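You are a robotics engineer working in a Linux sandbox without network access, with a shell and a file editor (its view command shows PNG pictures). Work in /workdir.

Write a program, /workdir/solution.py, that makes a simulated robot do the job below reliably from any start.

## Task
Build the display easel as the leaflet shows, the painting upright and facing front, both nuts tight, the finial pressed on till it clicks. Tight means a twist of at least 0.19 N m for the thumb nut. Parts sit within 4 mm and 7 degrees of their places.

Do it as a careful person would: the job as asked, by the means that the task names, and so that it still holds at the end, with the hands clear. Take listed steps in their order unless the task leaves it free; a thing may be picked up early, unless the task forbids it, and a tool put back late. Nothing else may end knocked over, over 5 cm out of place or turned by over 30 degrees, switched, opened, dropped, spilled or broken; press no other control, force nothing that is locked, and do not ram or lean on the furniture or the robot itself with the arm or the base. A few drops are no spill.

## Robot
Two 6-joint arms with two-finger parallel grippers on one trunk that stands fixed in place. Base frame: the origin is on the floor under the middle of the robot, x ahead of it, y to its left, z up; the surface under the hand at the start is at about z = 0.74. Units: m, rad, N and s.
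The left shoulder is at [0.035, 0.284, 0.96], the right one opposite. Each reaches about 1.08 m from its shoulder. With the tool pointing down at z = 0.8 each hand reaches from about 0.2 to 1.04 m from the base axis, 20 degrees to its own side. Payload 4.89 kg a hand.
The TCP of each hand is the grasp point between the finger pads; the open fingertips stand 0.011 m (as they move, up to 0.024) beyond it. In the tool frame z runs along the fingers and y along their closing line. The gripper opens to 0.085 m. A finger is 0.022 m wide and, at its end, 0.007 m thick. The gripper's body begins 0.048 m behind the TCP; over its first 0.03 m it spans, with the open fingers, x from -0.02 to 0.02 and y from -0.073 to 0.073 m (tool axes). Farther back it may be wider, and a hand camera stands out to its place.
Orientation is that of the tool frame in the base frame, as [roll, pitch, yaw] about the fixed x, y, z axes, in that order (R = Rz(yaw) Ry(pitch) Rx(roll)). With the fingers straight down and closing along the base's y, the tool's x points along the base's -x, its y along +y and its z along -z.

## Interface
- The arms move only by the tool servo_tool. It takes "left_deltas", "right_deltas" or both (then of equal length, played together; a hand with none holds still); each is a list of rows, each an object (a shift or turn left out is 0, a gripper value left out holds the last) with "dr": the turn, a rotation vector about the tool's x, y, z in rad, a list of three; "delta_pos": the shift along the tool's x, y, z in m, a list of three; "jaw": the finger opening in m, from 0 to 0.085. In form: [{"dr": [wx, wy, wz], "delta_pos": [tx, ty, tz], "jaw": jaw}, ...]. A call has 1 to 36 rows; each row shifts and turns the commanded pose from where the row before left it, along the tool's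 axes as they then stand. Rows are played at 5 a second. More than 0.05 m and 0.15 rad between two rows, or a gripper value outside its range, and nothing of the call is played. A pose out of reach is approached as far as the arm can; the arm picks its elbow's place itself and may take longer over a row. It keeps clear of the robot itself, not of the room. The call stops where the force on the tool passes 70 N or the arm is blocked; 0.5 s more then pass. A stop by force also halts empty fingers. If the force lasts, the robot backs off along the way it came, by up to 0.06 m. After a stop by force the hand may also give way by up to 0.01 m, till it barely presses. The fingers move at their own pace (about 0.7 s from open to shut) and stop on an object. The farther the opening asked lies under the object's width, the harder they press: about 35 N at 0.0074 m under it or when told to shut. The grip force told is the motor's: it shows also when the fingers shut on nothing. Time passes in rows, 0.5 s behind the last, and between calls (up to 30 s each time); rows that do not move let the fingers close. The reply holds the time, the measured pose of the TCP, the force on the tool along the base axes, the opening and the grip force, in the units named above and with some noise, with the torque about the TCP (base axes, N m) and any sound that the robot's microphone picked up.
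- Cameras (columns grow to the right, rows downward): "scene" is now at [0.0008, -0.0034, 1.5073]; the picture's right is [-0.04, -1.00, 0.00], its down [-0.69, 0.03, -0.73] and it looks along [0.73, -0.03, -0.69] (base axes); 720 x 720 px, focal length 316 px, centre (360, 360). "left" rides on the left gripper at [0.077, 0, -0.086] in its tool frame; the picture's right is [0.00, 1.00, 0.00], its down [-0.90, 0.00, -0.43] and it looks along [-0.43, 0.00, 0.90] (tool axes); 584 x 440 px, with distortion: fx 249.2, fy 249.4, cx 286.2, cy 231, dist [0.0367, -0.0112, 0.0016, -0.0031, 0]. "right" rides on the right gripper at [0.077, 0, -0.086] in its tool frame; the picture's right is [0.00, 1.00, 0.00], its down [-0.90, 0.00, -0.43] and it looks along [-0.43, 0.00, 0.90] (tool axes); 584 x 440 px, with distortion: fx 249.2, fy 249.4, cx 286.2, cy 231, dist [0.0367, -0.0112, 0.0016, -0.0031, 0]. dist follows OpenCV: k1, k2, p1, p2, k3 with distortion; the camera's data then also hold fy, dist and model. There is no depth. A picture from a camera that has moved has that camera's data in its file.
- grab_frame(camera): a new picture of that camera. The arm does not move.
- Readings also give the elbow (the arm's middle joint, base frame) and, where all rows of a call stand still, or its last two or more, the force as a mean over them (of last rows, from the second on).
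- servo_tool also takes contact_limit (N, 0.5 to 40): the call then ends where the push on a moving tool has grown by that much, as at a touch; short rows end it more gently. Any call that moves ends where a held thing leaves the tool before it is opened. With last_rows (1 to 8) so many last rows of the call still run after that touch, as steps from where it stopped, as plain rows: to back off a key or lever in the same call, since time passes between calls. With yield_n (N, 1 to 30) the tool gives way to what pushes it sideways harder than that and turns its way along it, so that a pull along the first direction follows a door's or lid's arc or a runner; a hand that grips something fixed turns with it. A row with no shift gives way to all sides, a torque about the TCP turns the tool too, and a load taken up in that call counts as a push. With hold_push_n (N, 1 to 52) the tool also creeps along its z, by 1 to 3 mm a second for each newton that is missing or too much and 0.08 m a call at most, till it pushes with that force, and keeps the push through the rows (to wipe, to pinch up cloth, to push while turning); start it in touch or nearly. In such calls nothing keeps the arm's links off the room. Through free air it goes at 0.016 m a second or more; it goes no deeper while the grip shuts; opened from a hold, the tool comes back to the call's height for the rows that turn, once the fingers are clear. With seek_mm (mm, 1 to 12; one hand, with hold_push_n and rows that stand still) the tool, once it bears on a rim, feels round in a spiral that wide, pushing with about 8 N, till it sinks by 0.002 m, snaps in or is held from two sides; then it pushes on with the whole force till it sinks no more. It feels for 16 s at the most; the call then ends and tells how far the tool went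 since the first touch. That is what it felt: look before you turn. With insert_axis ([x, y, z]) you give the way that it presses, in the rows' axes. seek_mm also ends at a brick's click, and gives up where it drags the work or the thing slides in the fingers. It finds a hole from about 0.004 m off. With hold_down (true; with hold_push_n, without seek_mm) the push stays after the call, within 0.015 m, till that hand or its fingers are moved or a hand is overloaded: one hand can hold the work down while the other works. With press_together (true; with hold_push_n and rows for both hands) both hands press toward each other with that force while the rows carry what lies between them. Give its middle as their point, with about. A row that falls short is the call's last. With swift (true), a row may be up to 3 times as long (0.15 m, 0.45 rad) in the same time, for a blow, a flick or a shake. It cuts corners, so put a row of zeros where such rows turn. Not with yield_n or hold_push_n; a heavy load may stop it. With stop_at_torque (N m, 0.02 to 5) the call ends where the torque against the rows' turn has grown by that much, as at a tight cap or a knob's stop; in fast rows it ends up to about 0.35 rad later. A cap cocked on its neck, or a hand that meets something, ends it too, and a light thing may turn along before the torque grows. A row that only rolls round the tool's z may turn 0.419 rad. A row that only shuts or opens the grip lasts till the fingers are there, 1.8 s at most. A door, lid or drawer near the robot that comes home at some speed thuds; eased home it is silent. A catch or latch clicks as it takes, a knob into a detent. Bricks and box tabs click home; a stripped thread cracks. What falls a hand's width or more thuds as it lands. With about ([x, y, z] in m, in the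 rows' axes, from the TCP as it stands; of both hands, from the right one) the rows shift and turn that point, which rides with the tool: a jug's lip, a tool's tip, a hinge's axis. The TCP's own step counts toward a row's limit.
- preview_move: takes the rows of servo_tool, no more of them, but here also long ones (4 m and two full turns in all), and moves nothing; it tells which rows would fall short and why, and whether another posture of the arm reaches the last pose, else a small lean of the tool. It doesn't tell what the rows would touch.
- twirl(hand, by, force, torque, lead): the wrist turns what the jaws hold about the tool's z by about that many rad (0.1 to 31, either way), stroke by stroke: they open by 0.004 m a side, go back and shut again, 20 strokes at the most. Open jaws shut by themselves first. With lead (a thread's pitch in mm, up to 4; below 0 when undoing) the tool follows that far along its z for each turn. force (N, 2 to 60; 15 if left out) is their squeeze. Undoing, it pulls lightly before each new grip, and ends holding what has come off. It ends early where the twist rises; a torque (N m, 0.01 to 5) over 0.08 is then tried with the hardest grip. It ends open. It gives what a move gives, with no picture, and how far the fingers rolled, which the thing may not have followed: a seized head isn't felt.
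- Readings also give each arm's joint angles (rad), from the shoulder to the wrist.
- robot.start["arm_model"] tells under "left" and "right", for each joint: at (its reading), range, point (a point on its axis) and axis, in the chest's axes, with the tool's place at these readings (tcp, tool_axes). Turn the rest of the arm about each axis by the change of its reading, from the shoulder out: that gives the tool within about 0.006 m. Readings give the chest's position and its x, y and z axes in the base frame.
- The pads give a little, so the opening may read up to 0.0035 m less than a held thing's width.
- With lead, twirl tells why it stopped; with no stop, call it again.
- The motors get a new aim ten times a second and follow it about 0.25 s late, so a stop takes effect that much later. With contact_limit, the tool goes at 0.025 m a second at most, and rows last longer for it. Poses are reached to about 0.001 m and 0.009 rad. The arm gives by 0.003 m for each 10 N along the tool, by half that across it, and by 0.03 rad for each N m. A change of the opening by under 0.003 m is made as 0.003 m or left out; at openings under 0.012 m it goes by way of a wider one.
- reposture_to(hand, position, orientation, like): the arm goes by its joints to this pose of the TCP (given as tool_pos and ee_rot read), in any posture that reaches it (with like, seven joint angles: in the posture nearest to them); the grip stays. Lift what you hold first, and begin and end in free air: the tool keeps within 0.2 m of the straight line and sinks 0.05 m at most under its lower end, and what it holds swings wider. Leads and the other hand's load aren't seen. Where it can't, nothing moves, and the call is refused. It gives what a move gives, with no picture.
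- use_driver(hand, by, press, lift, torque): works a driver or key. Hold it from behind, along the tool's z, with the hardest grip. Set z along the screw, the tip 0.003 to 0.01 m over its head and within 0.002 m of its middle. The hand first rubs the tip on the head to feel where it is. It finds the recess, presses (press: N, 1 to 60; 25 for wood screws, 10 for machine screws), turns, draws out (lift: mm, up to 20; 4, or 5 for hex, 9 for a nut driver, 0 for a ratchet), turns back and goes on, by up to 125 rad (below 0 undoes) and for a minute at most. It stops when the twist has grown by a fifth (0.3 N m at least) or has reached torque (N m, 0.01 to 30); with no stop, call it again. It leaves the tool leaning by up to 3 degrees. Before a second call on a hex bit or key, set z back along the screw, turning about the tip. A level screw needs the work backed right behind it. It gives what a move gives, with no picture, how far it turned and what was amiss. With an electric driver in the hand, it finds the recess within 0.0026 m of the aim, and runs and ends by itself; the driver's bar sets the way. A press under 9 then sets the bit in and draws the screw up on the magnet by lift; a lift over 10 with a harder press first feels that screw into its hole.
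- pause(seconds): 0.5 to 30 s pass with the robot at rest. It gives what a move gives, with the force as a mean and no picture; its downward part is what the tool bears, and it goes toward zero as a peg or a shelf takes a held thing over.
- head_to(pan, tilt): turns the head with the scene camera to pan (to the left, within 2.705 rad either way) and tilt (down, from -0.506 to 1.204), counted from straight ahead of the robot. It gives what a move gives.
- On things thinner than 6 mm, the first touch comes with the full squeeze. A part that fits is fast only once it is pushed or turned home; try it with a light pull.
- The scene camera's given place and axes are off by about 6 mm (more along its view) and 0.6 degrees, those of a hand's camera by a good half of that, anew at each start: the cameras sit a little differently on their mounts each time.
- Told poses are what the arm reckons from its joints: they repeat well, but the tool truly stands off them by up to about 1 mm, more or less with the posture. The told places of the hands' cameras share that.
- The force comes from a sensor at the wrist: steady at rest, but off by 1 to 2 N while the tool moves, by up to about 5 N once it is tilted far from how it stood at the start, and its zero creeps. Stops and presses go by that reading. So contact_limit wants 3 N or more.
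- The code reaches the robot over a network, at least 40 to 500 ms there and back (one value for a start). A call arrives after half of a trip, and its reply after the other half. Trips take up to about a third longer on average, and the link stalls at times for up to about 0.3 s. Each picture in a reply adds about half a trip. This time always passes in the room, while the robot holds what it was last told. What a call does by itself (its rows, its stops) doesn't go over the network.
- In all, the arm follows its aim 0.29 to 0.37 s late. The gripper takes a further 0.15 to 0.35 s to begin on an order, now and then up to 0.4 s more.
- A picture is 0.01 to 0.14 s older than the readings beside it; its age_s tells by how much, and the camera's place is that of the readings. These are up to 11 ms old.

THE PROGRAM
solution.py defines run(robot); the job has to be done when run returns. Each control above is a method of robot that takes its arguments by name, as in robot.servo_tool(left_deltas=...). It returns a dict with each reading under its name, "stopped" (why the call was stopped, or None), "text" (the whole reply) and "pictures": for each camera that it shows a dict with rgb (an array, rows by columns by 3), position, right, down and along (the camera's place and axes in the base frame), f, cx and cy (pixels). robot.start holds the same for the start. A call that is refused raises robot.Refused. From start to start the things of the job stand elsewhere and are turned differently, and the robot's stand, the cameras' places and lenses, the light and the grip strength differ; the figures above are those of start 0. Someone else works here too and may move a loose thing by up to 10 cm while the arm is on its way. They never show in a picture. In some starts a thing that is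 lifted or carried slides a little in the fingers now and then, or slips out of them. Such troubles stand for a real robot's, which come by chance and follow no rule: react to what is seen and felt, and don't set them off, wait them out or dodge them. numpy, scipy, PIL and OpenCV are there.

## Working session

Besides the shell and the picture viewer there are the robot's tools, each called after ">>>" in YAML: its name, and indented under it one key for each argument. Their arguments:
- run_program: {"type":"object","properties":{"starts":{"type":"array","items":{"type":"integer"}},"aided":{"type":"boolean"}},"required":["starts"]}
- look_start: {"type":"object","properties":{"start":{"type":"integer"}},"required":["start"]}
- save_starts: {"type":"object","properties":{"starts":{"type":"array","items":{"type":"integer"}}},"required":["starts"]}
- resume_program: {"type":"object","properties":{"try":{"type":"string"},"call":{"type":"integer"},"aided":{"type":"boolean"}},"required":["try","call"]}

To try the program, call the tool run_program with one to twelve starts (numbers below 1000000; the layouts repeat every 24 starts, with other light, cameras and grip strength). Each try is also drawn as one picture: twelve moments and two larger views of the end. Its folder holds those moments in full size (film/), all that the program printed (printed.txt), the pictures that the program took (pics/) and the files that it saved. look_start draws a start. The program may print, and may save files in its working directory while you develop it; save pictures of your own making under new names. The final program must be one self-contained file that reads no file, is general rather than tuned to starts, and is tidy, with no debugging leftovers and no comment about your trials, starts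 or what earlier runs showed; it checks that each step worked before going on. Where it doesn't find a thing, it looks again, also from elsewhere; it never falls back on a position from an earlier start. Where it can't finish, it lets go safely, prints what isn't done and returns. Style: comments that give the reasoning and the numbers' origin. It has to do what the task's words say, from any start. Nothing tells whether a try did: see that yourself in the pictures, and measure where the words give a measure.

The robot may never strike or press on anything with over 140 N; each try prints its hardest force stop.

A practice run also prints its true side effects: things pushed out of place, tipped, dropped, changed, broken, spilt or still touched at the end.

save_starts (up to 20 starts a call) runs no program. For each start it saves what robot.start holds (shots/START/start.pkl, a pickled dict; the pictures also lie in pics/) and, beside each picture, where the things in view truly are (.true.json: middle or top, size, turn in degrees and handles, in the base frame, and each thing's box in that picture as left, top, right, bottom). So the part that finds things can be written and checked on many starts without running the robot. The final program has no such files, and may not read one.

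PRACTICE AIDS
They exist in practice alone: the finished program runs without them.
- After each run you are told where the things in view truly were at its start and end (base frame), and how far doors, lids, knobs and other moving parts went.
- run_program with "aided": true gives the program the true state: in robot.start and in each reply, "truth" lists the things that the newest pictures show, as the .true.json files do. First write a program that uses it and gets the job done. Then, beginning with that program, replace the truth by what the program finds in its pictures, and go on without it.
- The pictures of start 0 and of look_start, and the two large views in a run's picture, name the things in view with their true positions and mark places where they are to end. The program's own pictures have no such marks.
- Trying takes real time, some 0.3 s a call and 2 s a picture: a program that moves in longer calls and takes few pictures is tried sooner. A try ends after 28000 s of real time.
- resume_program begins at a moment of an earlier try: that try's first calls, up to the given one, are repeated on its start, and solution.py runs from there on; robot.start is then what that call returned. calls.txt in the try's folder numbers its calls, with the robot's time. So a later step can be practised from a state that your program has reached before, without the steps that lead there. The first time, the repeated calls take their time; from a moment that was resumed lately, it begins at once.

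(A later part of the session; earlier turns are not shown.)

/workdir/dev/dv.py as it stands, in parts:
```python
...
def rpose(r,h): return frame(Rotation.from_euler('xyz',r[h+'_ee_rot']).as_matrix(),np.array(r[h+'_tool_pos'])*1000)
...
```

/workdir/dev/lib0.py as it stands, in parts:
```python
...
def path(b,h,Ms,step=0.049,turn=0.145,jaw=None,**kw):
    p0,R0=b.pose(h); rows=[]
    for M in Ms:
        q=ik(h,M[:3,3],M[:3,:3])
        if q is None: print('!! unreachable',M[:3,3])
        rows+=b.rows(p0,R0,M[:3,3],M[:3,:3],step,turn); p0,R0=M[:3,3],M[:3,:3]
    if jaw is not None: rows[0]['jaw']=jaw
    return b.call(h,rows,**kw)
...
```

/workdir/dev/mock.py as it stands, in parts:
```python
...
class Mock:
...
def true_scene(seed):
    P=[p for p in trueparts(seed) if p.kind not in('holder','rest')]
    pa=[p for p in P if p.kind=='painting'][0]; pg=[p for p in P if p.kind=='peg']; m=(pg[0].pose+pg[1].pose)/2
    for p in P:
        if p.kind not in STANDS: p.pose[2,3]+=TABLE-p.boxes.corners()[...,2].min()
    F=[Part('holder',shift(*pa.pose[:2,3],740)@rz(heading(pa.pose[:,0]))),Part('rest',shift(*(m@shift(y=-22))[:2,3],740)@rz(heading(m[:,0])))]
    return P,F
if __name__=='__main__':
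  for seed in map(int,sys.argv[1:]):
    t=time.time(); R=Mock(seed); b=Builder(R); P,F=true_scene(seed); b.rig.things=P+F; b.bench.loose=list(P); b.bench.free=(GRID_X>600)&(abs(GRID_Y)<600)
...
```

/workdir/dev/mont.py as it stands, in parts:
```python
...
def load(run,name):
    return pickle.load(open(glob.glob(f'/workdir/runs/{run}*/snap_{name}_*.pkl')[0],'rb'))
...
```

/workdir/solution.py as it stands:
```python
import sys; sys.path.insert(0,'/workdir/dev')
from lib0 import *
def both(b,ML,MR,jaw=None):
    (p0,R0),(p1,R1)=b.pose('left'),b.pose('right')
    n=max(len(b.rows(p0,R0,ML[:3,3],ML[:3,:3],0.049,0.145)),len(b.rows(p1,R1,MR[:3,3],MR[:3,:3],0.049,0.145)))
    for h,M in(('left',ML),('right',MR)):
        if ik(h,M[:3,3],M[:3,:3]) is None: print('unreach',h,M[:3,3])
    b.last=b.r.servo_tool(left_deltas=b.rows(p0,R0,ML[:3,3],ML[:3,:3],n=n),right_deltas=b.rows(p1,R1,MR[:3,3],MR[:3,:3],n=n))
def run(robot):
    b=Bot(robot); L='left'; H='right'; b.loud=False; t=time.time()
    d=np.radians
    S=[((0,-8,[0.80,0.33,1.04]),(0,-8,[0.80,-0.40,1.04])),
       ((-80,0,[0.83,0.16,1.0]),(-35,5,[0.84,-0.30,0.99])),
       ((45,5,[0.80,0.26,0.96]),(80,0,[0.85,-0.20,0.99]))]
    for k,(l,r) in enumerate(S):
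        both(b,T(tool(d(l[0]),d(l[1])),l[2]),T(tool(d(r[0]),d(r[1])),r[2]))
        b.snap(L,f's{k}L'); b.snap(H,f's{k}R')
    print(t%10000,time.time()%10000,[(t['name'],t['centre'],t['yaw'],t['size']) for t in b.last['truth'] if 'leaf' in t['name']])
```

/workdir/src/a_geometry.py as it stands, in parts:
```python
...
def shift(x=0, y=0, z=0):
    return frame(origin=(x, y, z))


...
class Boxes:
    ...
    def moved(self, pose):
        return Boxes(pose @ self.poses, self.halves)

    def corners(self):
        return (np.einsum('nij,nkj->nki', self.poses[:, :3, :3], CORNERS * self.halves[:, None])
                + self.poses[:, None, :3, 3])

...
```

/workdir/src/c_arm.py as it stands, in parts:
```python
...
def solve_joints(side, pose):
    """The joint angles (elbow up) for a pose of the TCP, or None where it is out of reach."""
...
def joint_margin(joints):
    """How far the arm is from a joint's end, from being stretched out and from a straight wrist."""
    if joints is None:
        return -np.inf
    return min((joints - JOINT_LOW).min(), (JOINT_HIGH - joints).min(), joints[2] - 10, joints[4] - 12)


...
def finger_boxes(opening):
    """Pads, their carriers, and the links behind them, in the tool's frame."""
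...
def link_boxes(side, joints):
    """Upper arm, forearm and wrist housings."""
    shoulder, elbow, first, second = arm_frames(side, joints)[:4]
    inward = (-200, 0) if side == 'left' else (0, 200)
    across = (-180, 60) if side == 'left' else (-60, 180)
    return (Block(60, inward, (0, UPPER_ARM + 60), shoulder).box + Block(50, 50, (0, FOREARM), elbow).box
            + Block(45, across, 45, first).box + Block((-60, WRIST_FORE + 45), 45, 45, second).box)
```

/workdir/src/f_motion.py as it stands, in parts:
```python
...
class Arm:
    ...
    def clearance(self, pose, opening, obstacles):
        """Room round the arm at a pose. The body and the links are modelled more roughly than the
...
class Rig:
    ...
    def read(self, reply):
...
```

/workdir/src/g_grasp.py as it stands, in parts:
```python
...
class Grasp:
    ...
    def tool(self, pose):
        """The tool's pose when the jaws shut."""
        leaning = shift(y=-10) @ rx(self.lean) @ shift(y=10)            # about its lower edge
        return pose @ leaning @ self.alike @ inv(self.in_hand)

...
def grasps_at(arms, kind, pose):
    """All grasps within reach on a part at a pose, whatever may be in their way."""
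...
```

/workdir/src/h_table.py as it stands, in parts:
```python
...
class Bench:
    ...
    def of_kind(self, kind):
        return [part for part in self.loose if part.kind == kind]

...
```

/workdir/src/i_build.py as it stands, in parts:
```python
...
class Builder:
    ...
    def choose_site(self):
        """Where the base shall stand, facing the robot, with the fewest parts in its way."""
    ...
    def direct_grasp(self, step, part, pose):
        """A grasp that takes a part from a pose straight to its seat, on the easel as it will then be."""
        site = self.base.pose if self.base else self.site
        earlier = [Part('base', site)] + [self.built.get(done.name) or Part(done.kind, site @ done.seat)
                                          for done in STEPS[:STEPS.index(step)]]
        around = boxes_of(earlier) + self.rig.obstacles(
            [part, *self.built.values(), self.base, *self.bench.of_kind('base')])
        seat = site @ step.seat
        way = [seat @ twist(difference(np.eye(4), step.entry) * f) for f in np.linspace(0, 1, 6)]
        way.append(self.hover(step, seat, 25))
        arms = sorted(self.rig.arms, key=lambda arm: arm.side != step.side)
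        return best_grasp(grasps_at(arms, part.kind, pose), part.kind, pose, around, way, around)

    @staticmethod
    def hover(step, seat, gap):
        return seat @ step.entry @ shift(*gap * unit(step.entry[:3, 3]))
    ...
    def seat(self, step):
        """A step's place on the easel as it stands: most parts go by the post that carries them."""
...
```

View /workdir/start0/pics/000_scene.png

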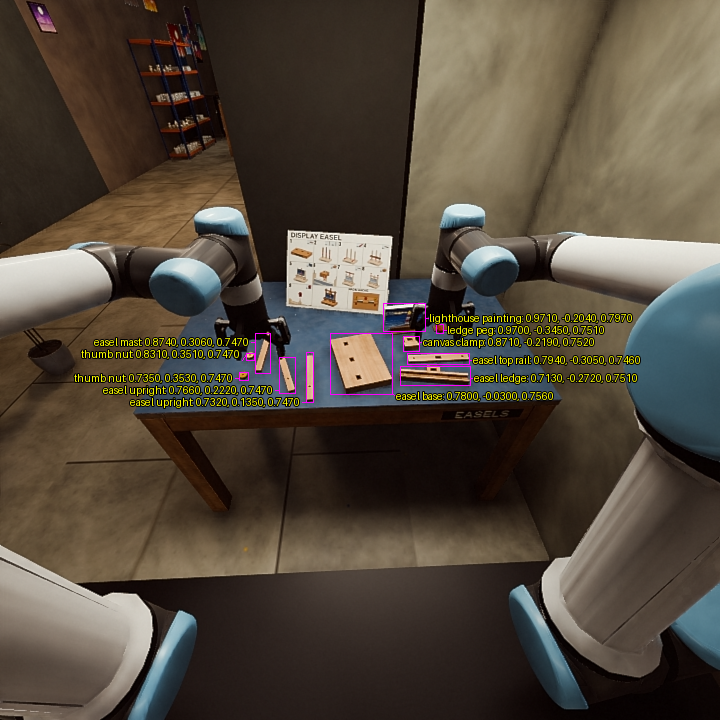

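```bash
cd /workdir; export OMP_NUM_THREADS=1 OPENBLAS_NUM_THREADS=1; cat > dev/t.py <<'E'
from dv import *
for f in sorted(glob.glob('/workdir/runs/009_start0/snap_post*.pkl')):
    r=pickle.load(open(f,'rb'))['reply']
    if 'left_tool_pos' not in r: continue
    k=[k for k in r if 'left' in k and 'joint' in k][0]
    P=rpose(r,'left')
    print(os.path.basename(f),P[:3,3],P[:3,2],np.degrees(r[k]),solve_joints('left',P))
s=pickle.load(open('/workdir/shots/0/start.pkl','rb'))
print(s['arm_model']['left'])
E
cd dev; python t.py
```

```text
{'at': [0.18064, 0.04887, 0.0, 1.81322, 1.86279, 1.57097, 0.18064], 'range': [[-2.96706, 2.96706], [-1.65806, 1.95477], [0.0, 0.0], [0.03491, 2.86234], [-1.15192, 4.76475], [-2.96706, 2.96706], [-3.05433, 3.05433]], 'point': [[0.06, 0.42, 0.0], [0.0352, 0.2842, 0.0], [0.0352, 0.2842, 0.0], [0.0791, 0.4094, 0.4245], [0.4485, 0.342, 0.3119], [0.4257, 0.217, 0.3119], [0.5242, 0.1991, 0.212]], 'axis': [[0.0, 0.0, -1.0], [0.1796, 0.9837, 0.0], [0.0, 0.0, 0.0], [0.1796, 0.9837, 0.0], [-0.1796, -0.9837, 0.0], [0.9837, -0.1796, 0.0007], [-0.0007, -0.0001, 1.0]], 'slides': [False, False, False, False, False, False, False], 'tcp': [0.5243, 0.1991, 0.07], 'tool_axes': [[-1.0, -0.0001, -0.0007], [-0.0001, 1.0, 0.0001], [0.0007, 0.0001, -1.0]]}
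```

View /workdir/runs/009_start0/film.png

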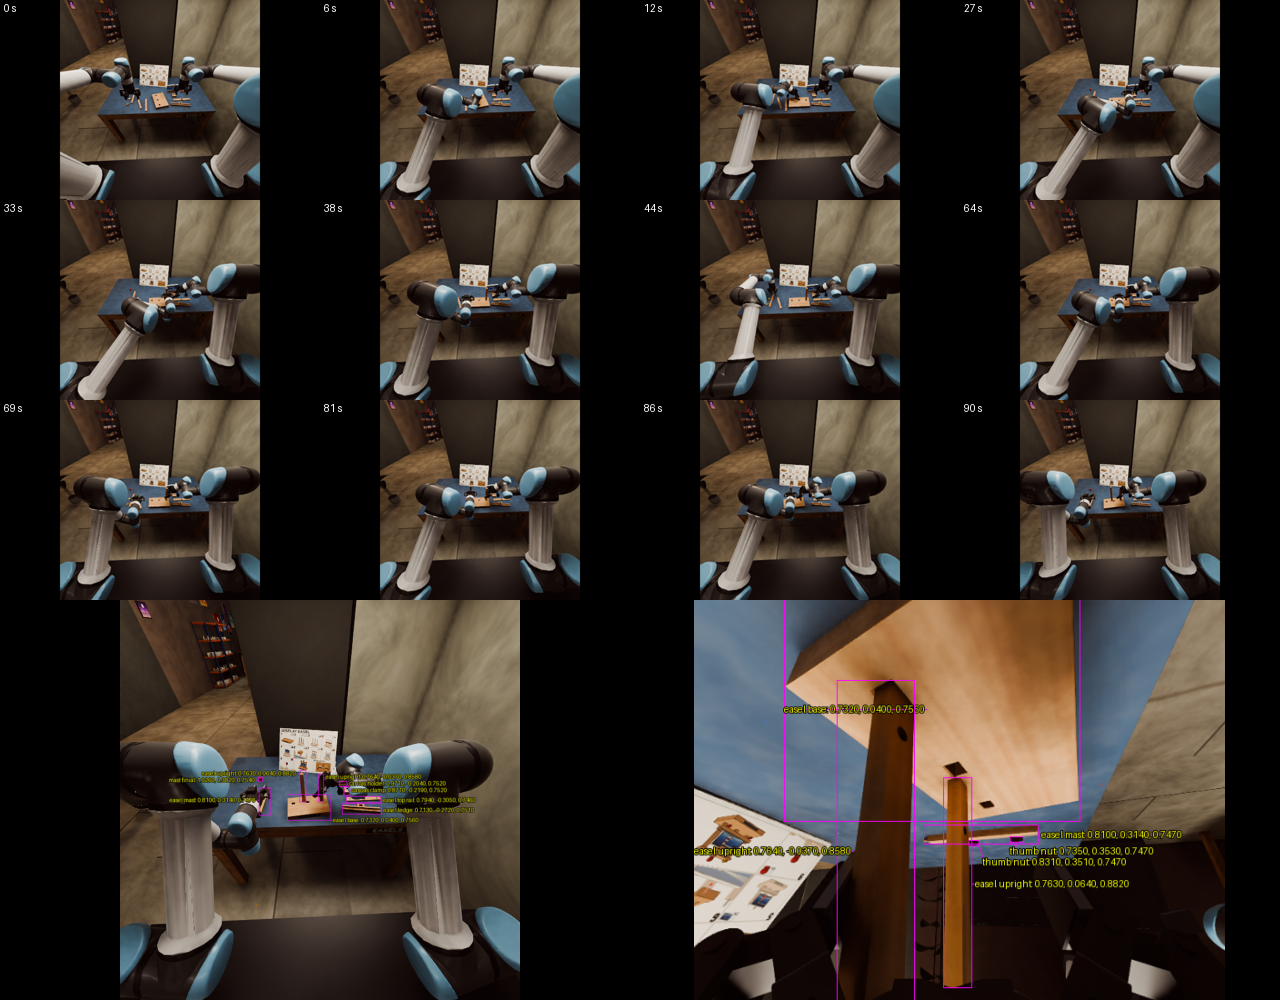

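```bash
cd /workdir; export OMP_NUM_THREADS=1 OPENBLAS_NUM_THREADS=1; ls runs/009_start0; cat runs/009_start0/solution.py | head -120; head -30 runs/009_start0/calls.txt | cut -c1-200; cat > dev/t.py <<'E'
from dv import *
for f in sorted(glob.glob('/workdir/runs/010_start0/snap_post*.pkl')):
    r=pickle.load(open(f,'rb'))['reply']
    print(f,list(r)[:30])
    if 'left_tool_pos' not in r: continue
    k=[k for k in r if 'left' in k and 'joint' in k][0]
    P=rpose(r,'left')
    print(os.path.basename(f),P[:3,3],P[:3,2],np.degrees(r[k]),solve_joints('left',P))
E
cd dev; python t.py
```

```text
calls.txt
film
film.png
pics
printed.txt
snap_base_left.pkl
snap_post0a_left.pkl
snap_post0b_left.pkl
snap_post0c_right.pkl
snap_post0d_left.pkl
snap_post0e_right.pkl
snap_post0f_right.pkl
snap_post1a_left.pkl
snap_post1b_left.pkl
snap_post1c_right.pkl
snap_post1d_left.pkl
snap_post1e_right.pkl
snap_post1f_right.pkl
snap_post2a_left.pkl
snap_post2b_left.pkl
snap_post2c_right.pkl
snap_post2d_left.pkl
snap_post2e_right.pkl
snap_post2f_right.pkl
solution.py
import sys; sys.path.insert(0,'/workdir/dev')
from lib0 import *
def run(robot):
    b=Bot(robot); L='left'; H='right'
    tr=lambda n:[t for t in robot.start['truth'] if t['name']==n]
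    B=flat(tr('easel base')[0])
    G=cornergrip(0,np.radians(35),[-0.0033,0.0537,0.023],0.043)
    path(b,L,[up(B@G,0.06),up(B@G,0.012)],jaw=0.0495)
    path(b,L,[B@G],contact_limit=5); b.jaw(L,0)
    B2=T(Rz(-np.pi/2),[0.74,-0.02,0.74])
    path(b,L,[up(B@G,0.04),up(B2@G,0.04),up(B2@G,0.008)],step=0.03)
    path(b,L,[up(B2@G,-0.002)],contact_limit=6); b.jaw(L,0.0495)
    path(b,L,[up(B2@G,0.1)]); b.snap(L,'base'); show(b,'easel base')
    E=flat(truth(b,'easel base')[0])@T(p=(0,0.025,0))
    posts=[(tr('easel upright')[0],0.085,0.11),(tr('easel mast')[0],0,0.119),(tr('easel upright')[1],-0.085,0.11)]
    for k,(t,u,half) in enumerate(posts):
        P=flat(t,0.747)@T(Rx(-np.pi/2))@T(p=(0,0,-half))
        Wg=flat(t,0.74)@cornergrip(np.pi/2,np.radians(-12),[0,0.148-half,0.0015],0.02)
        G=inv(P)@Wg
        path(b,L,[up(cur(b,L),0.03),up(Wg,0.12),up(Wg,0.015)],jaw=0.034); b.snap(L,f'post{k}a')
        path(b,L,[Wg],contact_limit=5); b.jaw(L,0); b.snap(L,f'post{k}b')
        S=E@T(p=(u,0,0.032))
        A=up(S@G,0.012)
        path(b,L,[up(Wg,0.08),T(p=(-0.08,0.05,0.09))@A,T(p=(-0.06,0,0.03))@A,A])
        path(b,H,[lookM((S@[0,0,0.03,1])[:3],0.22,np.radians(70),0.7)])
        b.snap(H,f'post{k}c'); b.snap(L,f'post{k}d'); show(b,t['name'])
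        path(b,L,[up(S@G,-0.035)],contact_limit=8); b.snap(H,f'post{k}e'); show(b,t['name'])
        b.jaw(L,0.04)
        path(b,L,[cur(b,L)@T(p=(0,0,-0.06))]); b.snap(H,f'post{k}f'); show(b,t['name'])
        path(b,L,[T(p=(-0.02,0.2,0.03))@cur(b,L)])
1 2.6 s servo_tool
2 4.0 s servo_tool
3 6.3 s servo_tool
4 10.5 s servo_tool
5 11.8 s servo_tool
6 13.5 s servo_tool
7 14.9 s servo_tool
8 15.1 s grab_frame
9 19.4 s servo_tool
10 19.6 s grab_frame
11 21.1 s servo_tool
12 22.7 s servo_tool
13 22.9 s grab_frame
14 27.3 s servo_tool
15 30.2 s servo_tool
16 30.4 s grab_frame
17 30.6 s grab_frame
18 33.4 s servo_tool
19 33.6 s grab_frame
20 35.1 s servo_tool
21 36.3 s servo_tool
22 36.5 s grab_frame
23 38.4 s servo_tool
24 42.4 s servo_tool
25 42.6 s grab_frame
26 43.9 s servo_tool
27 45.6 s servo_tool
28 45.7 s grab_frame
29 47.1 s servo_tool
30 48.3 s servo_tool
/workdir/runs/010_start0/snap_post0a0_left.pkl ['stopped', 'text', 'time_s', 'left_tool_pos', 'left_ee_rot', 'left_wrist_force', 'left_ft_torque', 'left_grip_width', 'left_grip_force', 'left_joint angles', 'left_elbow', 'right_tool_pos', 'right_ee_rot', 'right_wrist_force', 'right_ft_torque', 'right_grip_width', 'right_grip_force', 'right_joint angles', 'right_elbow', "right joints allow a turn about the tool's z of", 'chest position', 'chest axes', 'head pan, tilt', 'truth']
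snap_post0a0_left.pkl [667.4  92.  933.5] [ 0.98  0.02 -0.2 ] [ 26.3   46.98   0.   111.21 234.91 116.71   6.19] [ 26.28  47.05 111.17 234.99 116.73   6.18]
/workdir/runs/010_start0/snap_post0a1_left.pkl ['stopped', 'text', 'time_s', 'left_tool_pos', 'left_ee_rot', 'left_wrist_force', 'left_ft_torque', 'left_grip_width', 'left_grip_force', 'left_joint angles', 'left_elbow', 'right_tool_pos', 'right_ee_rot', 'right_wrist_force', 'right_ft_torque', 'right_grip_width', 'right_grip_force', 'right_joint angles', 'right_elbow', "left joints allow a turn about the tool's z of", 'chest position', 'chest axes', 'head pan, tilt', 'truth']
snap_post0a1_left.pkl [897.5 306.5 797.7] [-0.22  0.01 -0.98] [-1.2  70.19  0.   26.81 84.68 90.58 -2.01] [-1.21 70.32 26.65 84.55 90.66 -2.06]
/workdir/runs/010_start0/snap_post0b_left.pkl ['stopped', 'text', 'time_s', 'left_tool_pos', 'left_ee_rot', 'left_wrist_force', 'left_mean force', 'left_ft_torque', 'left_grip_width', 'left_grip_force', 'left_joint angles', 'left_elbow', 'right_tool_pos', 'right_ee_rot', 'right_wrist_force', 'right_mean force', 'right_ft_torque', 'right_grip_width', 'right_grip_force', 'right_joint angles', 'right_elbow', "left joints allow a turn about the tool's z of", 'chest position', 'chest axes', 'head pan, tilt', 'truth']
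snap_post0b_left.pkl [838.  316.5 771.2] [-0.2  -0.   -0.98] [ -2.12  58.9    0.    53.8  100.78  90.41  -3.5 ] [ -2.13  58.83  53.89 100.92  90.4   -3.46]
/workdir/runs/010_start0/snap_post0c_right.pkl ['stopped', 'text', 'time_s', 'left_tool_pos', 'left_ee_rot', 'left_wrist_force', 'left_ft_torque', 'left_grip_width', 'left_grip_force', 'left_joint angles', 'left_elbow', 'right_tool_pos', 'right_ee_rot', 'right_wrist_force', 'right_ft_torque', 'right_grip_width', 'right_grip_force', 'right_joint angles', 'right_elbow', "left joints allow a turn about the tool's z of", 'chest position', 'chest axes', 'head pan, tilt', 'truth']
snap_post0c_right.pkl [746.3 -21.9 925.4] [ 0.98  0.02 -0.21] [ 32.49  57.12   0.    85.71 218.7  122.61   7.68] [ 32.53  57.15  85.62 218.6  122.64   7.78]
/workdir/runs/010_start0/snap_post0f_right.pkl ['stopped', 'text', 'time_s', 'left_tool_pos', 'left_ee_rot', 'left_wrist_force', 'left_ft_torque', 'left_grip_width', 'left_grip_force', 'left_joint angles', 'left_elbow', 'right_tool_pos', 'right_ee_rot', 'right_wrist_force', 'right_ft_torque', 'right_grip_width', 'right_grip_force', 'right_joint angles', 'right_elbow', "left joints allow a turn about the tool's z of", 'chest position', 'chest axes', 'head pan, tilt', 'truth']
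snap_post0f_right.pkl [667.7 177.6 961.6] [ 0.98  0.02 -0.21] [ 16.21  40.11   0.   120.61 237.89 106.8    3.72] [ 16.14  40.08 120.63 237.96 106.84   3.73]
/workdir/runs/010_start0/snap_post1a0_left.pkl ['stopped', 'text', 'time_s', 'left_tool_pos', 'left_ee_rot', 'left_wrist_force', 'left_ft_torque', 'left_grip_width', 'left_grip_force', 'left_joint angles', 'left_elbow', 'right_tool_pos', 'right_ee_rot', 'right_wrist_force', 'right_ft_torque', 'right_grip_width', 'right_grip_force', 'right_joint angles', 'right_elbow', "left joints allow a turn about the tool's z of", 'chest position', 'chest axes', 'head pan, tilt', 'truth']
snap_post1a0_left.pkl [667.7 177.6 961.6] [ 0.98  0.02 -0.21] [ 16.21  40.11   0.   120.61 237.89 106.8    3.72] [ 16.14  40.08 120.63 237.96 106.84   3.73]
/workdir/runs/010_start0/snap_post1a1_left.pkl ['stopped', 'text', 'time_s', 'left_tool_pos', 'left_ee_rot', 'left_wrist_force', 'left_ft_torque', 'left_grip_width', 'left_grip_force', 'left_joint angles', 'left_elbow', 'right_tool_pos', 'right_ee_rot', 'right_wrist_force', 'right_ft_torque', 'right_grip_width', 'right_grip_force', 'right_joint angles', 'right_elbow', "left joints allow a turn about the tool's z of", 'chest position', 'chest axes', 'head pan, tilt', 'truth']
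snap_post1a1_left.pkl [797.2 232.8 797.9] [-0.2  -0.06 -0.98] [  2.81  52.71   0.    61.99 103.42  85.89  21.49] [  2.77  52.67  62.01 103.48  85.87  21.5 ]
/workdir/runs/010_start0/snap_post1b_left.pkl ['stopped', 'text', 'time_s', 'left_tool_pos', 'left_ee_rot', 'left_wrist_force', 'left_mean force', 'left_ft_torque', 'left_grip_width', 'left_grip_force', 'left_joint angles', 'left_elbow', 'right_tool_pos', 'right_ee_rot', 'right_wrist_force', 'right_mean force', 'right_ft_torque', 'right_grip_width', 'right_grip_force', 'right_joint angles', 'right_elbow', "left joints allow a turn about the tool's z of", 'chest position', 'chest axes', 'head pan, tilt', 'truth']
snap_post1b_left.pkl [796.7 232.7 768. ] [-0.2  -0.07 -0.98] [  2.69  54.49   0.    63.2  106.63  85.49  20.8 ] [  2.65  54.52  63.25 106.67  85.49  20.83]
/workdir/runs/010_start0/snap_post1c_right.pkl ['stopped', 'text', 'time_s', 'left_tool_pos', 'left_ee_rot', 'left_wrist_force', 'left_ft_torque', 'left_grip_width', 'left_grip_force', 'left_joint angles', 'left_elbow', 'right_tool_pos', 'right_ee_rot', 'right_wrist_force', 'right_ft_torque', 'right_grip_width', 'right_grip_force', 'right_joint angles', 'right_elbow', "left joints allow a turn about the tool's z of", 'chest position', 'chest axes', 'head pan, tilt', 'truth']
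snap_post1c_right.pkl [744.2  62.3 924.7] [ 0.98  0.02 -0.21] [ 25.5   52.83   0.    96.77 226.2  116.02   5.67] [ 25.53  52.88  96.8  226.22 116.01   5.74]
/workdir/runs/010_start0/snap_post1f_right.pkl ['stopped', 'text', 'time_s', 'left_tool_pos', 'left_ee_rot', 'left_wrist_force', 'left_ft_torque', 'left_grip_width', 'left_grip_force', 'left_joint angles', 'left_elbow', 'right_tool_pos', 'right_ee_rot', 'right_wrist_force', 'right_ft_torque', 'right_grip_width', 'right_grip_force', 'right_joint angles', 'right_elbow', "left joints allow a turn about the tool's z of", 'chest position', 'chest axes', 'head pan, tilt', 'truth']
snap_post1f_right.pkl [665.1 263.2 932.3] [ 0.98  0.01 -0.2 ] [  4.13  43.09   0.   126.91 248.21  94.88   0.97] [  4.05  43.16 126.94 248.26  94.82   0.99]
```

```bash
cd /workdir/dev; export OMP_NUM_THREADS=1 OPENBLAS_NUM_THREADS=1; cat > t.py <<'E'
from mock import *
seed=0
R=Mock(seed); b=Builder(R); P,F=true_scene(seed); b.rig.things=P+F; b.bench.loose=list(P); b.bench.free=(GRID_X>600)&(abs(GRID_Y)<600)
b.choose_site(); print(b.site)
part=[p for p in P if p.kind=='upright'][0]; print(part.pose)
step=STEPS[2]; seat=b.site@step.seat
for g in grasps_at([b.rig.left],'upright',part.pose):
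    if g.hold is POST_HOLDS[0]:
        T=g.tool(part.pose); S=seat@inv(g.in_hand); j=solve_joints('left',S)
        if S[0,2]>0.5: print(T[:3,2],T[:3,0],S[:3,2],S[:3,0],j,joint_margin(j),b.rig.left.clearance(S,34,TABLE_BOX))
E
python t.py
```

```text
[[  0.   1.   0. 725.]
 [ -1.   0.   0. -20.]
 [  0.   0.   1. 740.]
 [  0.   0.   0.   1.]]
[[  0.07   0.     1.   622.52]
 [ -1.     0.     0.07 127.34]
 [  0.    -1.     0.   747.  ]
 [  0.     0.     0.     1.  ]]
[ 0.67  0.05 -0.74] [0.74 0.05 0.67] [0.74 0.   0.67] [-0.67  0.    0.74] None -inf -inf
[ 0.59  0.04 -0.81] [0.81 0.06 0.59] [0.81 0.   0.59] [-0.59  0.    0.81] [ 37.02 105.92   9.92 248.14 119.15 156.09] -0.07701792633278437 -inf
[ 0.5   0.03 -0.87] [0.86 0.06 0.5 ] [0.87 0.   0.5 ] [-0.5   0.    0.87] [ 37.74  96.32  28.67 251.12 122.01 158.84] 15.67928129315878 -124.46262709816489
[ 0.41  0.03 -0.91] [0.91 0.06 0.41] [0.91 0.   0.41] [-0.41  0.    0.91] [ 38.34  90.45  39.34 249.37 124.52 162.17] 12.834710439777808 -105.54701020861978
[ 0.31  0.02 -0.95] [0.95 0.07 0.31] [0.95 0.   0.31] [-0.31  0.    0.95] [ 38.82  85.59  47.61 245.84 126.6  166.04] 8.961153650666148 -84.56133708847676
[ 0.21  0.01 -0.98] [0.98 0.07 0.21] [0.98 0.   0.21] [-0.21  0.    0.98] [ 39.15  81.11  54.64 241.08 128.13 170.39] 4.605839288703123 -60.429570658268545
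[ 0.1   0.01 -0.99] [0.99 0.07 0.1 ] [0.99 0.   0.1 ] [-0.1   0.    0.99] [ 39.32  76.61  60.87 235.22 129.06 175.11] -0.1062332406770281 -inf
[-0. -0. -1.] [ 1.    0.07 -0.  ] [ 1.  0. -0.] [0. 0. 1.] [  39.34   72.27   66.2   228.47  129.34 -180.  ] -4.999999999999972 -inf
[-0.1  -0.01 -0.99] [ 0.99  0.07 -0.1 ] [ 0.99  0.   -0.1 ] [0.1  0.   0.99] [  39.32   67.92   70.99  221.18  129.06 -175.11] -0.10623324067699969 -inf
[-0.21 -0.01 -0.98] [ 0.98  0.07 -0.21] [ 0.98 -0.   -0.21] [0.21 0.   0.98] [  39.15   63.73   74.82  213.23  128.13 -170.39] 4.605839288703123 36.45720827359082
[-0.31 -0.02 -0.95] [ 0.95  0.07 -0.31] [ 0.95 -0.   -0.31] [0.31 0.   0.95] [  38.82   60.     77.58  204.94  126.6  -166.04] 8.961153650666205 50
[-0.41 -0.03 -0.91] [ 0.91  0.06 -0.41] [ 0.91 -0.   -0.41] [0.41 0.   0.91] [  38.34   56.61   79.33  196.35  124.52 -162.17] 12.834710439777837 50
[-0.5  -0.03 -0.87] [ 0.86  0.06 -0.5 ] [ 0.87 -0.   -0.5 ] [0.5  0.   0.87] [  37.74   53.55   80.07  187.49  122.01 -158.84] 16.15730591354142 50
[-0.5  -0.03 -0.87] [-0.86 -0.06  0.5 ] [ 0.87  0.   -0.5 ] [-0.5  -0.   -0.87] [ 37.74  53.55  80.07 187.49 122.01  21.16] 47.988492240978516 50
[-0.41 -0.03 -0.91] [-0.91 -0.06  0.41] [ 0.91  0.   -0.41] [-0.41 -0.   -0.91] [ 38.34  56.61  79.33 196.35 124.52  17.83] 45.475983118569985 50
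[-0.31 -0.02 -0.95] [-0.95 -0.07  0.31] [ 0.95  0.   -0.31] [-0.31 -0.   -0.95] [ 38.82  60.    77.58 204.94 126.6   13.96] 43.404850940399626 50
[-0.21 -0.01 -0.98] [-0.98 -0.07  0.21] [ 0.98  0.   -0.21] [-0.21 -0.   -0.98] [ 39.15  63.73  74.82 213.23 128.13   9.61] 41.86602955007919 36.45720827359054
[-0.1  -0.01 -0.99] [-0.99 -0.07  0.1 ] [ 0.99  0.   -0.1 ] [-0.1  -0.   -0.99] [ 39.32  67.92  70.99 221.18 129.06   4.89] 40.9352662393631 16.013661988128206
[ 0.  0. -1.] [-1.   -0.07 -0.  ] [1. 0. 0.] [ 0. -0. -1.] [ 39.34  72.27  66.2  228.47 129.34  -0.  ] 39.73291253739414 -2.490162318054047
[ 0.1   0.01 -0.99] [-0.99 -0.07 -0.1 ] [0.99 0.   0.1 ] [ 0.1  -0.   -0.99] [ 39.32  76.61  60.87 235.22 129.06  -4.89] 35.39311106032473 -31.120949004155584
[ 0.21  0.01 -0.98] [-0.98 -0.07 -0.21] [0.98 0.   0.21] [ 0.21 -0.   -0.98] [ 39.15  81.11  54.64 241.08 128.13  -9.61] 30.88632460582791 -60.42957065826842
[ 0.31  0.02 -0.95] [-0.95 -0.07 -0.31] [0.95 0.   0.31] [ 0.31 -0.   -0.95] [ 38.82  85.59  47.61 245.84 126.6  -13.96] 26.40833787810007 -84.5613370884771
[ 0.41  0.03 -0.91] [-0.91 -0.06 -0.41] [0.91 0.   0.41] [ 0.41 -0.   -0.91] [ 38.34  90.45  39.34 249.37 124.52 -17.83] 21.549390964309026 -105.54701020861955
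[ 0.5   0.03 -0.87] [-0.86 -0.06 -0.5 ] [0.87 0.   0.5 ] [ 0.5  -0.   -0.87] [ 37.74  96.32  28.67 251.12 122.01 -21.16] 15.679281293158752 -124.46262709816477
[ 0.59  0.04 -0.81] [-0.81 -0.06 -0.59] [0.81 0.   0.59] [ 0.59 -0.   -0.81] [ 37.02 105.92   9.92 248.14 119.15 -23.91] -0.07701792633315208 -inf
[ 0.67  0.05 -0.74] [-0.74 -0.05 -0.67] [0.74 0.   0.67] [ 0.67 -0.   -0.74] None -inf -inf
[ 0.74  0.05 -0.67] [-0.67 -0.05 -0.74] [0.67 0.   0.74] [ 0.74  0.   -0.67] None -inf -inf
[ 0.81  0.06 -0.59] [-0.59 -0.04 -0.81] [0.59 0.   0.81] [ 0.81  0.   -0.59] None -inf -inf
```

```bash
cd /workdir/dev; export OMP_NUM_THREADS=1 OPENBLAS_NUM_THREADS=1; (python mock.py 0 1 2 3 4 5 > o1.txt 2>&1 &  python mock.py 6 7 8 9 10 11 > o2.txt 2>&1; wait); cat o1.txt o2.txt
```

```text
0 [725. -20.] bas*:r0,13,35 upr:l0,4,-12 NOAIM NOAIM !!!! could not make out how the left upright is held sim 71 cpu 23
1 [725.   0.] upr*:l0,5,0 upr*:l0,1,6 !!!! no way to move the clamp sim 64 cpu 5
2 [705. -10.] upr*:l0,11,12 rai*:r1,88,0 bas*:r0,-25,35 upr:l0,1,-6 (20,-10,70) mas:l0,-1,-12 (20,-10,70) !!!! no way to move the upright sim 179 cpu 12
3 [725.   0.] upr*:l0,-3,0 upr*:l0,-7,6 mas*:l0,5,0 bas*:r0,60,35 !!!! no way to move the upright sim 102 cpu 8
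4 [705. -50.] bas*:r0,20,35 upr:l0,-8,-12 (20,-10,70) mas:l1,2,-12 (30,-10,30) upr:l0,2,-6 (20,-10,70) peg:r0,-38,30 (-0,-10,70) peg:r0,-38,30 !!!! no free way for the right arm sim 220 cpu 11
5 [725. -10.] upr*:l0,3,-12 cla*:r0,-192,10 bas*:r0,-48,35 upr:l0,2,-6 (20,-10,70) mas:l1,1,0 (20,-10,70) !!!! no way to move the upright sim 179 cpu 9
6 [725. -10.] bas*:r0,-21,35 upr:l0,2,-6 (20,-10,70) mas:l0,4,-12 (20,-10,70) upr:l0,3,-6 (20,-10,70) peg:r0,-36,30 (-0,-10,70) peg:r0,-36,30 !!!! no free way for the right arm sim 214 cpu 11
7 [725.  10.] upr*:l0,-9,0 bas*:l0,-3,35 upr:l0,-4,-12 (20,-10,70) mas:l0,7,-12 (20,-10,70) !!!! no way to move the upright sim 145 cpu 8
8 [725.   0.] !!!! no way to move the upright sim 30 cpu 2
9 [725.   0.] upr*:l0,-1,0 led*:r0,-266,0 cla*:r0,-65,10 bas*:l0,-88,35 upr:l0,0,-12 (20,-10,70) mas:l0,7,-12 (20,-10,70) !!!! no way to move the upright sim 186 cpu 11
10 [725.  10.] upr*:l0,-31,0 cla*:r0,18,10 bas*:l0,-3,35 upr:l0,0,-12 (20,-10,70) mas:l0,3,-12 (20,-10,70) !!!! no way to move the upright sim 168 cpu 10
11 [725.  40.] upr*:l0,13,12 bas*:l0,-6,35 upr:l0,-4,-12 (20,-10,70) mas:l0,-3,-12 (20,-10,70) !!!! no way to move the upright sim 155 cpu 8
```

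View /workdir/dev/layouts.png

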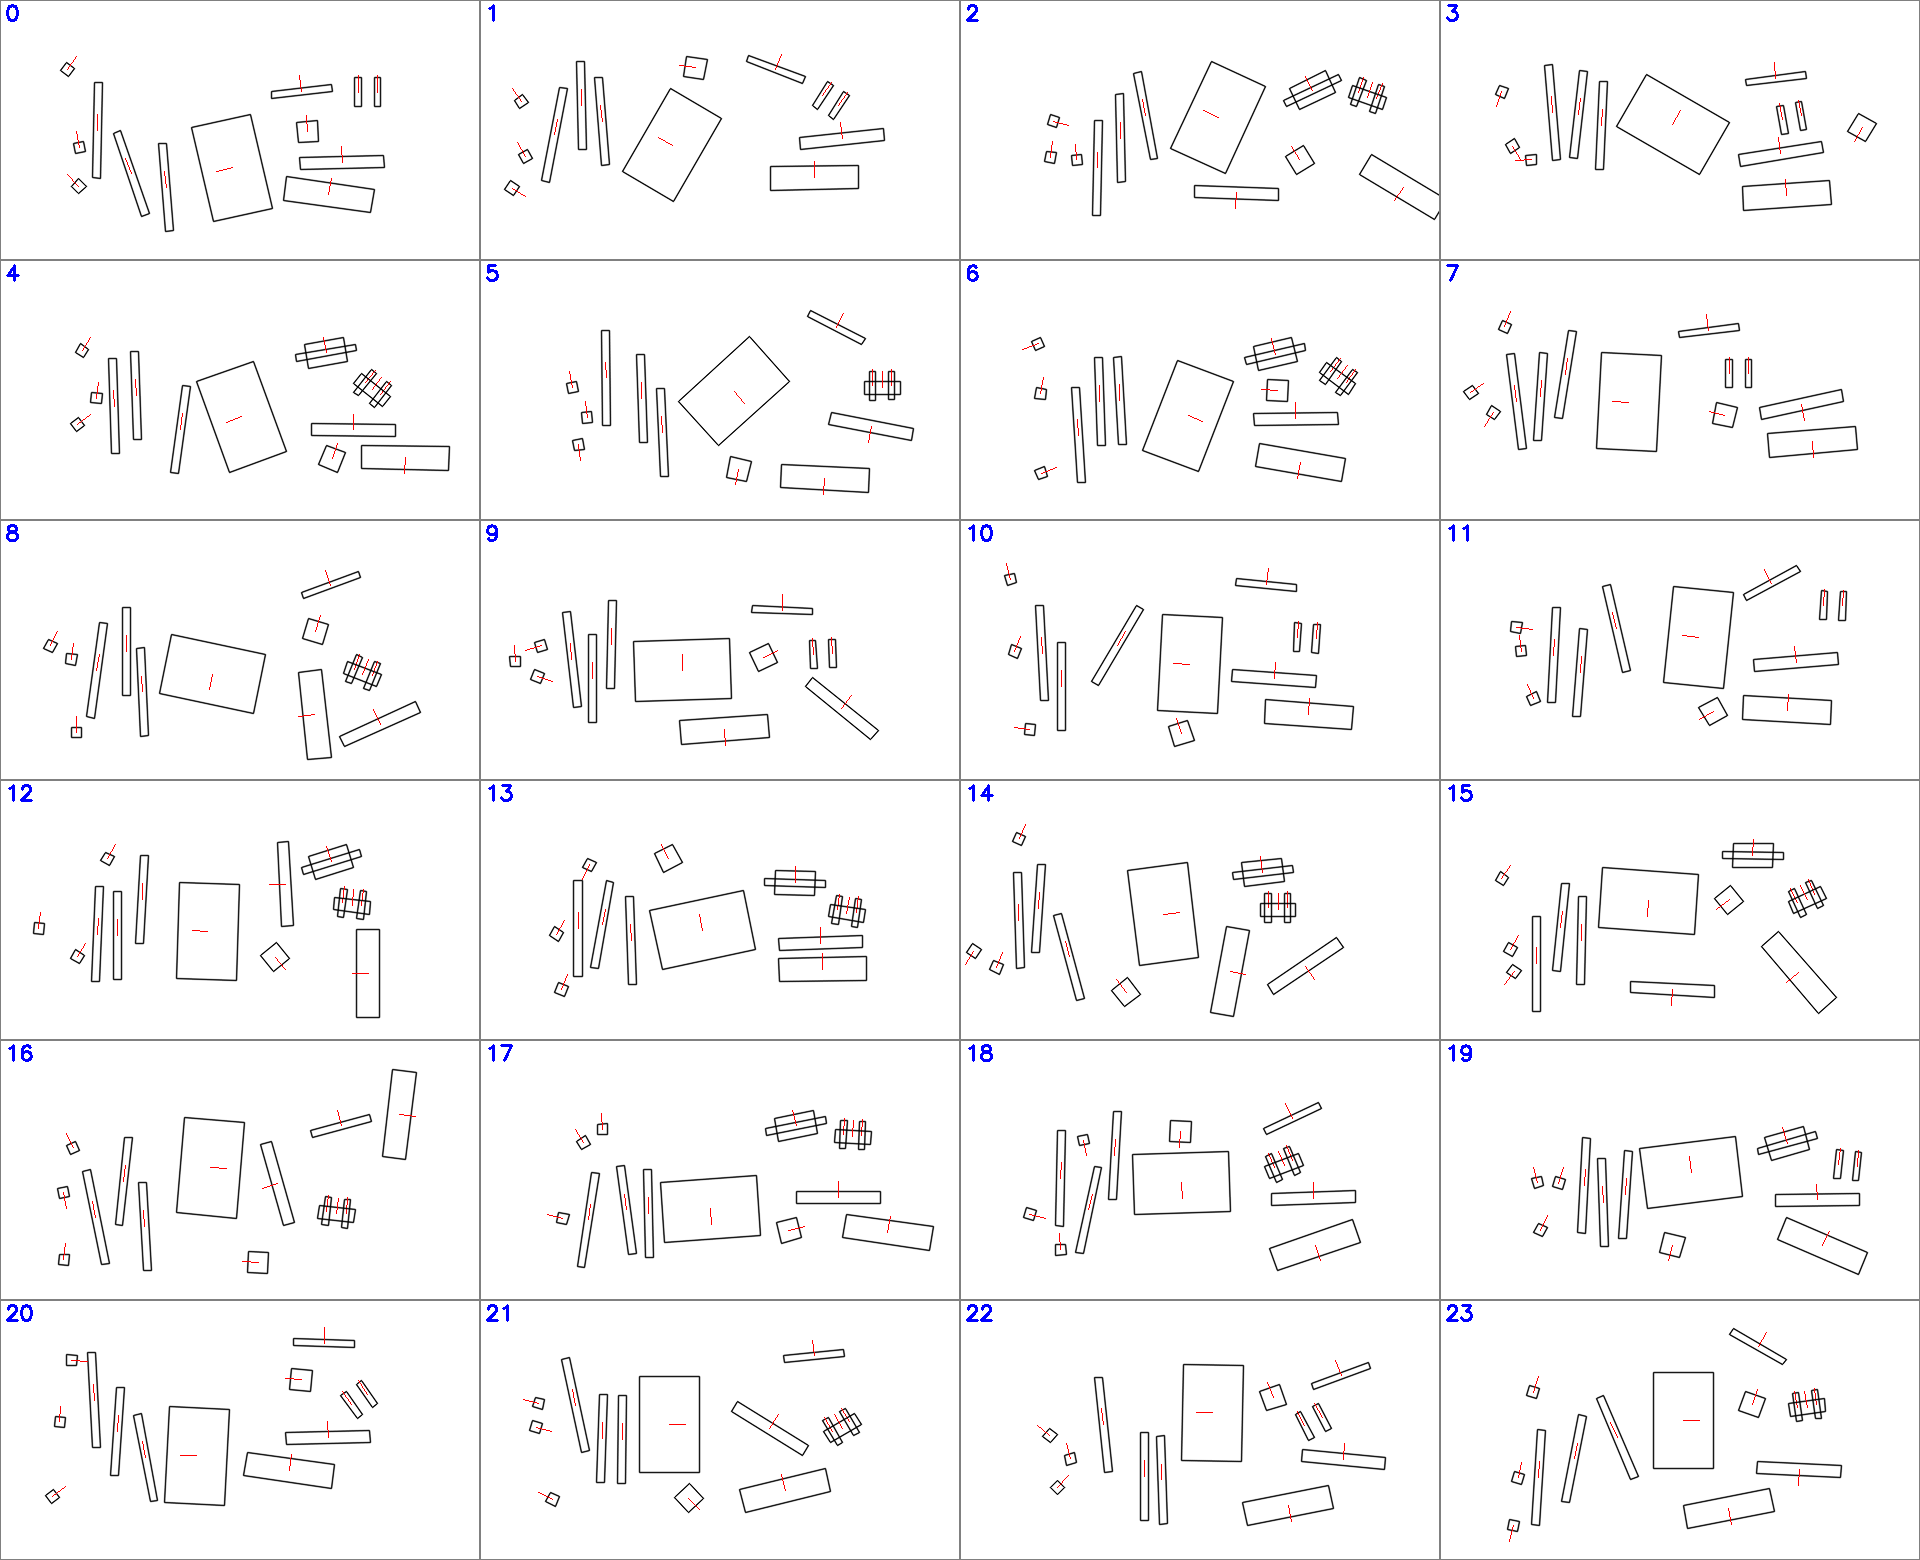

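```bash
cd /workdir/dev; export OMP_NUM_THREADS=1 OPENBLAS_NUM_THREADS=1; python - <<'E'
import re
s=open('mock.py').read()
s=s.replace("if __name__=='__main__':\n  for seed in map(int,sys.argv[1:]):","def main(seed):\n  if 1:")
s+="    return b\nif __name__=='__main__':\n  for seed in map(int,sys.argv[1:]): main(seed)\n"
open('mock.py','w').write(s)
E
cat >> dv.py <<'E'
def why(rig,arm,pose,opening,things):
    j=solve_joints(arm.side,pose)
    if joint_margin(j)<0: return f'reach {j}'
    out=[]
    for nm,B in (('fing',finger_boxes(opening).moved(pose)),('body',HAND_BODY.moved(pose)),('link',link_boxes(arm.side,j))):
        g=[(B.gap(t.boxes),t.kind) for t in things]+[(B.gap(TABLE_BOX),'table')]
        out.append('%s %.0f %s'%(nm,*min(g)))
    return f'm{joint_margin(j):.0f} '+', '.join(out)
def top(things,arms=(),out='/workdir/dev/a.png'):
    im=np.full((800,1500,3),255,np.uint8)
    def dr(B,c):
        for C in B.corners(): cv2.polylines(im,[cv2.convexHull(np.rint(np.c_[750-C[:,1],1250-C[:,0]]).astype(np.int32))],True,c,1)
    for t in things: dr(t.boxes,(0,0,0))
    for B in arms: dr(B,(0,0,255))
    cv2.imwrite(out,im)
E
cat > t.py <<'E'
from mock import *
b=main(2)
part=b.bench.of_kind('upright')[0]; print(part.pose)
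seat=b.site@STEPS[2].seat
for g in grasps_at([b.rig.left],'upright',part.pose):
    if g.hold is POST_HOLDS[0]:
        T=g.tool(part.pose); S=seat@inv(g.in_hand)
        o=[t for t in b.rig.things if t is not part]
        if S[0,2]>0.5 and S[2,0]<0: print(T[:3,2],why(b.rig,b.rig.left,T,34,o),'|',why(b.rig,b.rig.left,S,34,o),'|',why(b.rig,b.rig.left,shift(z=49)@S,34,o))
top(b.rig.things)
E
python t.py
```

```text
2 [705. -10.] upr*:l0,11,12 rai*:r1,88,0 bas*:r0,-25,35 upr:l0,1,-6 (20,-10,70) mas:l0,-1,-12 (20,-10,70) !!!! no way to move the upright sim 179 cpu 12
[[ -0.    -0.     1.   630.25]
 [ -1.     0.     0.   400.  ]
 [ -0.    -1.    -0.   745.  ]
 [  0.     0.     0.     1.  ]]
[-0.59  0.   -0.81] m25 fing 0 table, body 40 nut, link 60 base | m51 fing 27 mast, body 38 mast, link 60 base | m51 fing 27 mast, body 48 mast, link 60 base
[-0.5   0.   -0.87] m37 fing 0 table, body 44 nut, link 60 base | m48 fing 28 mast, body 44 mast, link 60 base | m48 fing 28 mast, body 52 mast, link 60 base
[-0.41 -0.   -0.91] m46 fing 0 table, body 48 nut, link 60 base | m45 fing 28 mast, body 50 mast, link 60 base | m45 fing 28 mast, body 55 mast, link 60 base
[-0.31 -0.   -0.95] m54 fing 0 table, body 52 nut, link 60 base | m43 fing 28 mast, body 54 mast, link 55 base | m43 fing 28 mast, body 58 mast, link 60 base
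[-0.21 -0.   -0.98] m61 fing 0 table, body 56 nut, link 60 base | m41 fing 28 mast, body 58 base, link 35 base | m41 fing 28 mast, body 60 base, link 60 base
[-0.1   0.   -0.99] m64 fing 0 table, body 60 base, link 60 base | m40 fing 28 mast, body 44 base, link 18 base | m40 fing 28 mast, body 60 base, link 53 base
[ 0.  0. -1.] m66 fing 0 table, body 60 base, link 60 base | m40 fing 28 mast, body 28 base, link 2 base | m40 fing 28 mast, body 60 base, link 30 base
[ 0.1  -0.   -0.99] m68 fing 0 table, body 60 base, link 60 base | m34 fing 28 mast, body 13 base, link -21 table | m37 fing 28 mast, body 55 base, link 8 base
[ 0.21 -0.   -0.98] m69 fing 0 table, body 60 base, link 60 base | m28 fing 28 mast, body -2 base, link -50 table | m30 fing 28 mast, body 41 base, link -17 base
[ 0.31  0.   -0.95] m65 fing 0 table, body 60 base, link 60 base | m23 fing 28 mast, body -16 base, link -75 table | m25 fing 28 mast, body 33 base, link -41 base
[ 0.41  0.   -0.91] m61 fing 0 table, body 60 table, link 60 base | m19 fing 28 mast, body -23 base, link -95 table | m20 fing 28 mast, body 26 base, link -60 base
[ 0.5  -0.   -0.87] m58 fing 0 table, body 47 table, link 60 base | m16 fing 28 mast, body -29 base, link -114 table | m16 fing 28 mast, body 20 base, link -66 table
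[ 0.59 -0.   -0.81] m55 fing 0 table, body 34 table, link 60 base | m14 fing 27 mast, body -34 base, link -131 table | m14 fing 27 mast, body 15 base, link -91 table
[ 0.67 -0.   -0.74] m53 fing 0 table, body 21 table, link 60 base | reach [ 36.52 109.85   3.75 251.85 116.25 -26.36] | m14 fing 24 mast, body 6 table, link -106 table
[ 0.74 -0.   -0.67] m52 fing 0 table, body 7 table, link 52 table | reach None | reach None
[ 0.81 -0.   -0.59] m51 fing 0 table, body -7 table, link 35 table | reach None | reach None
```

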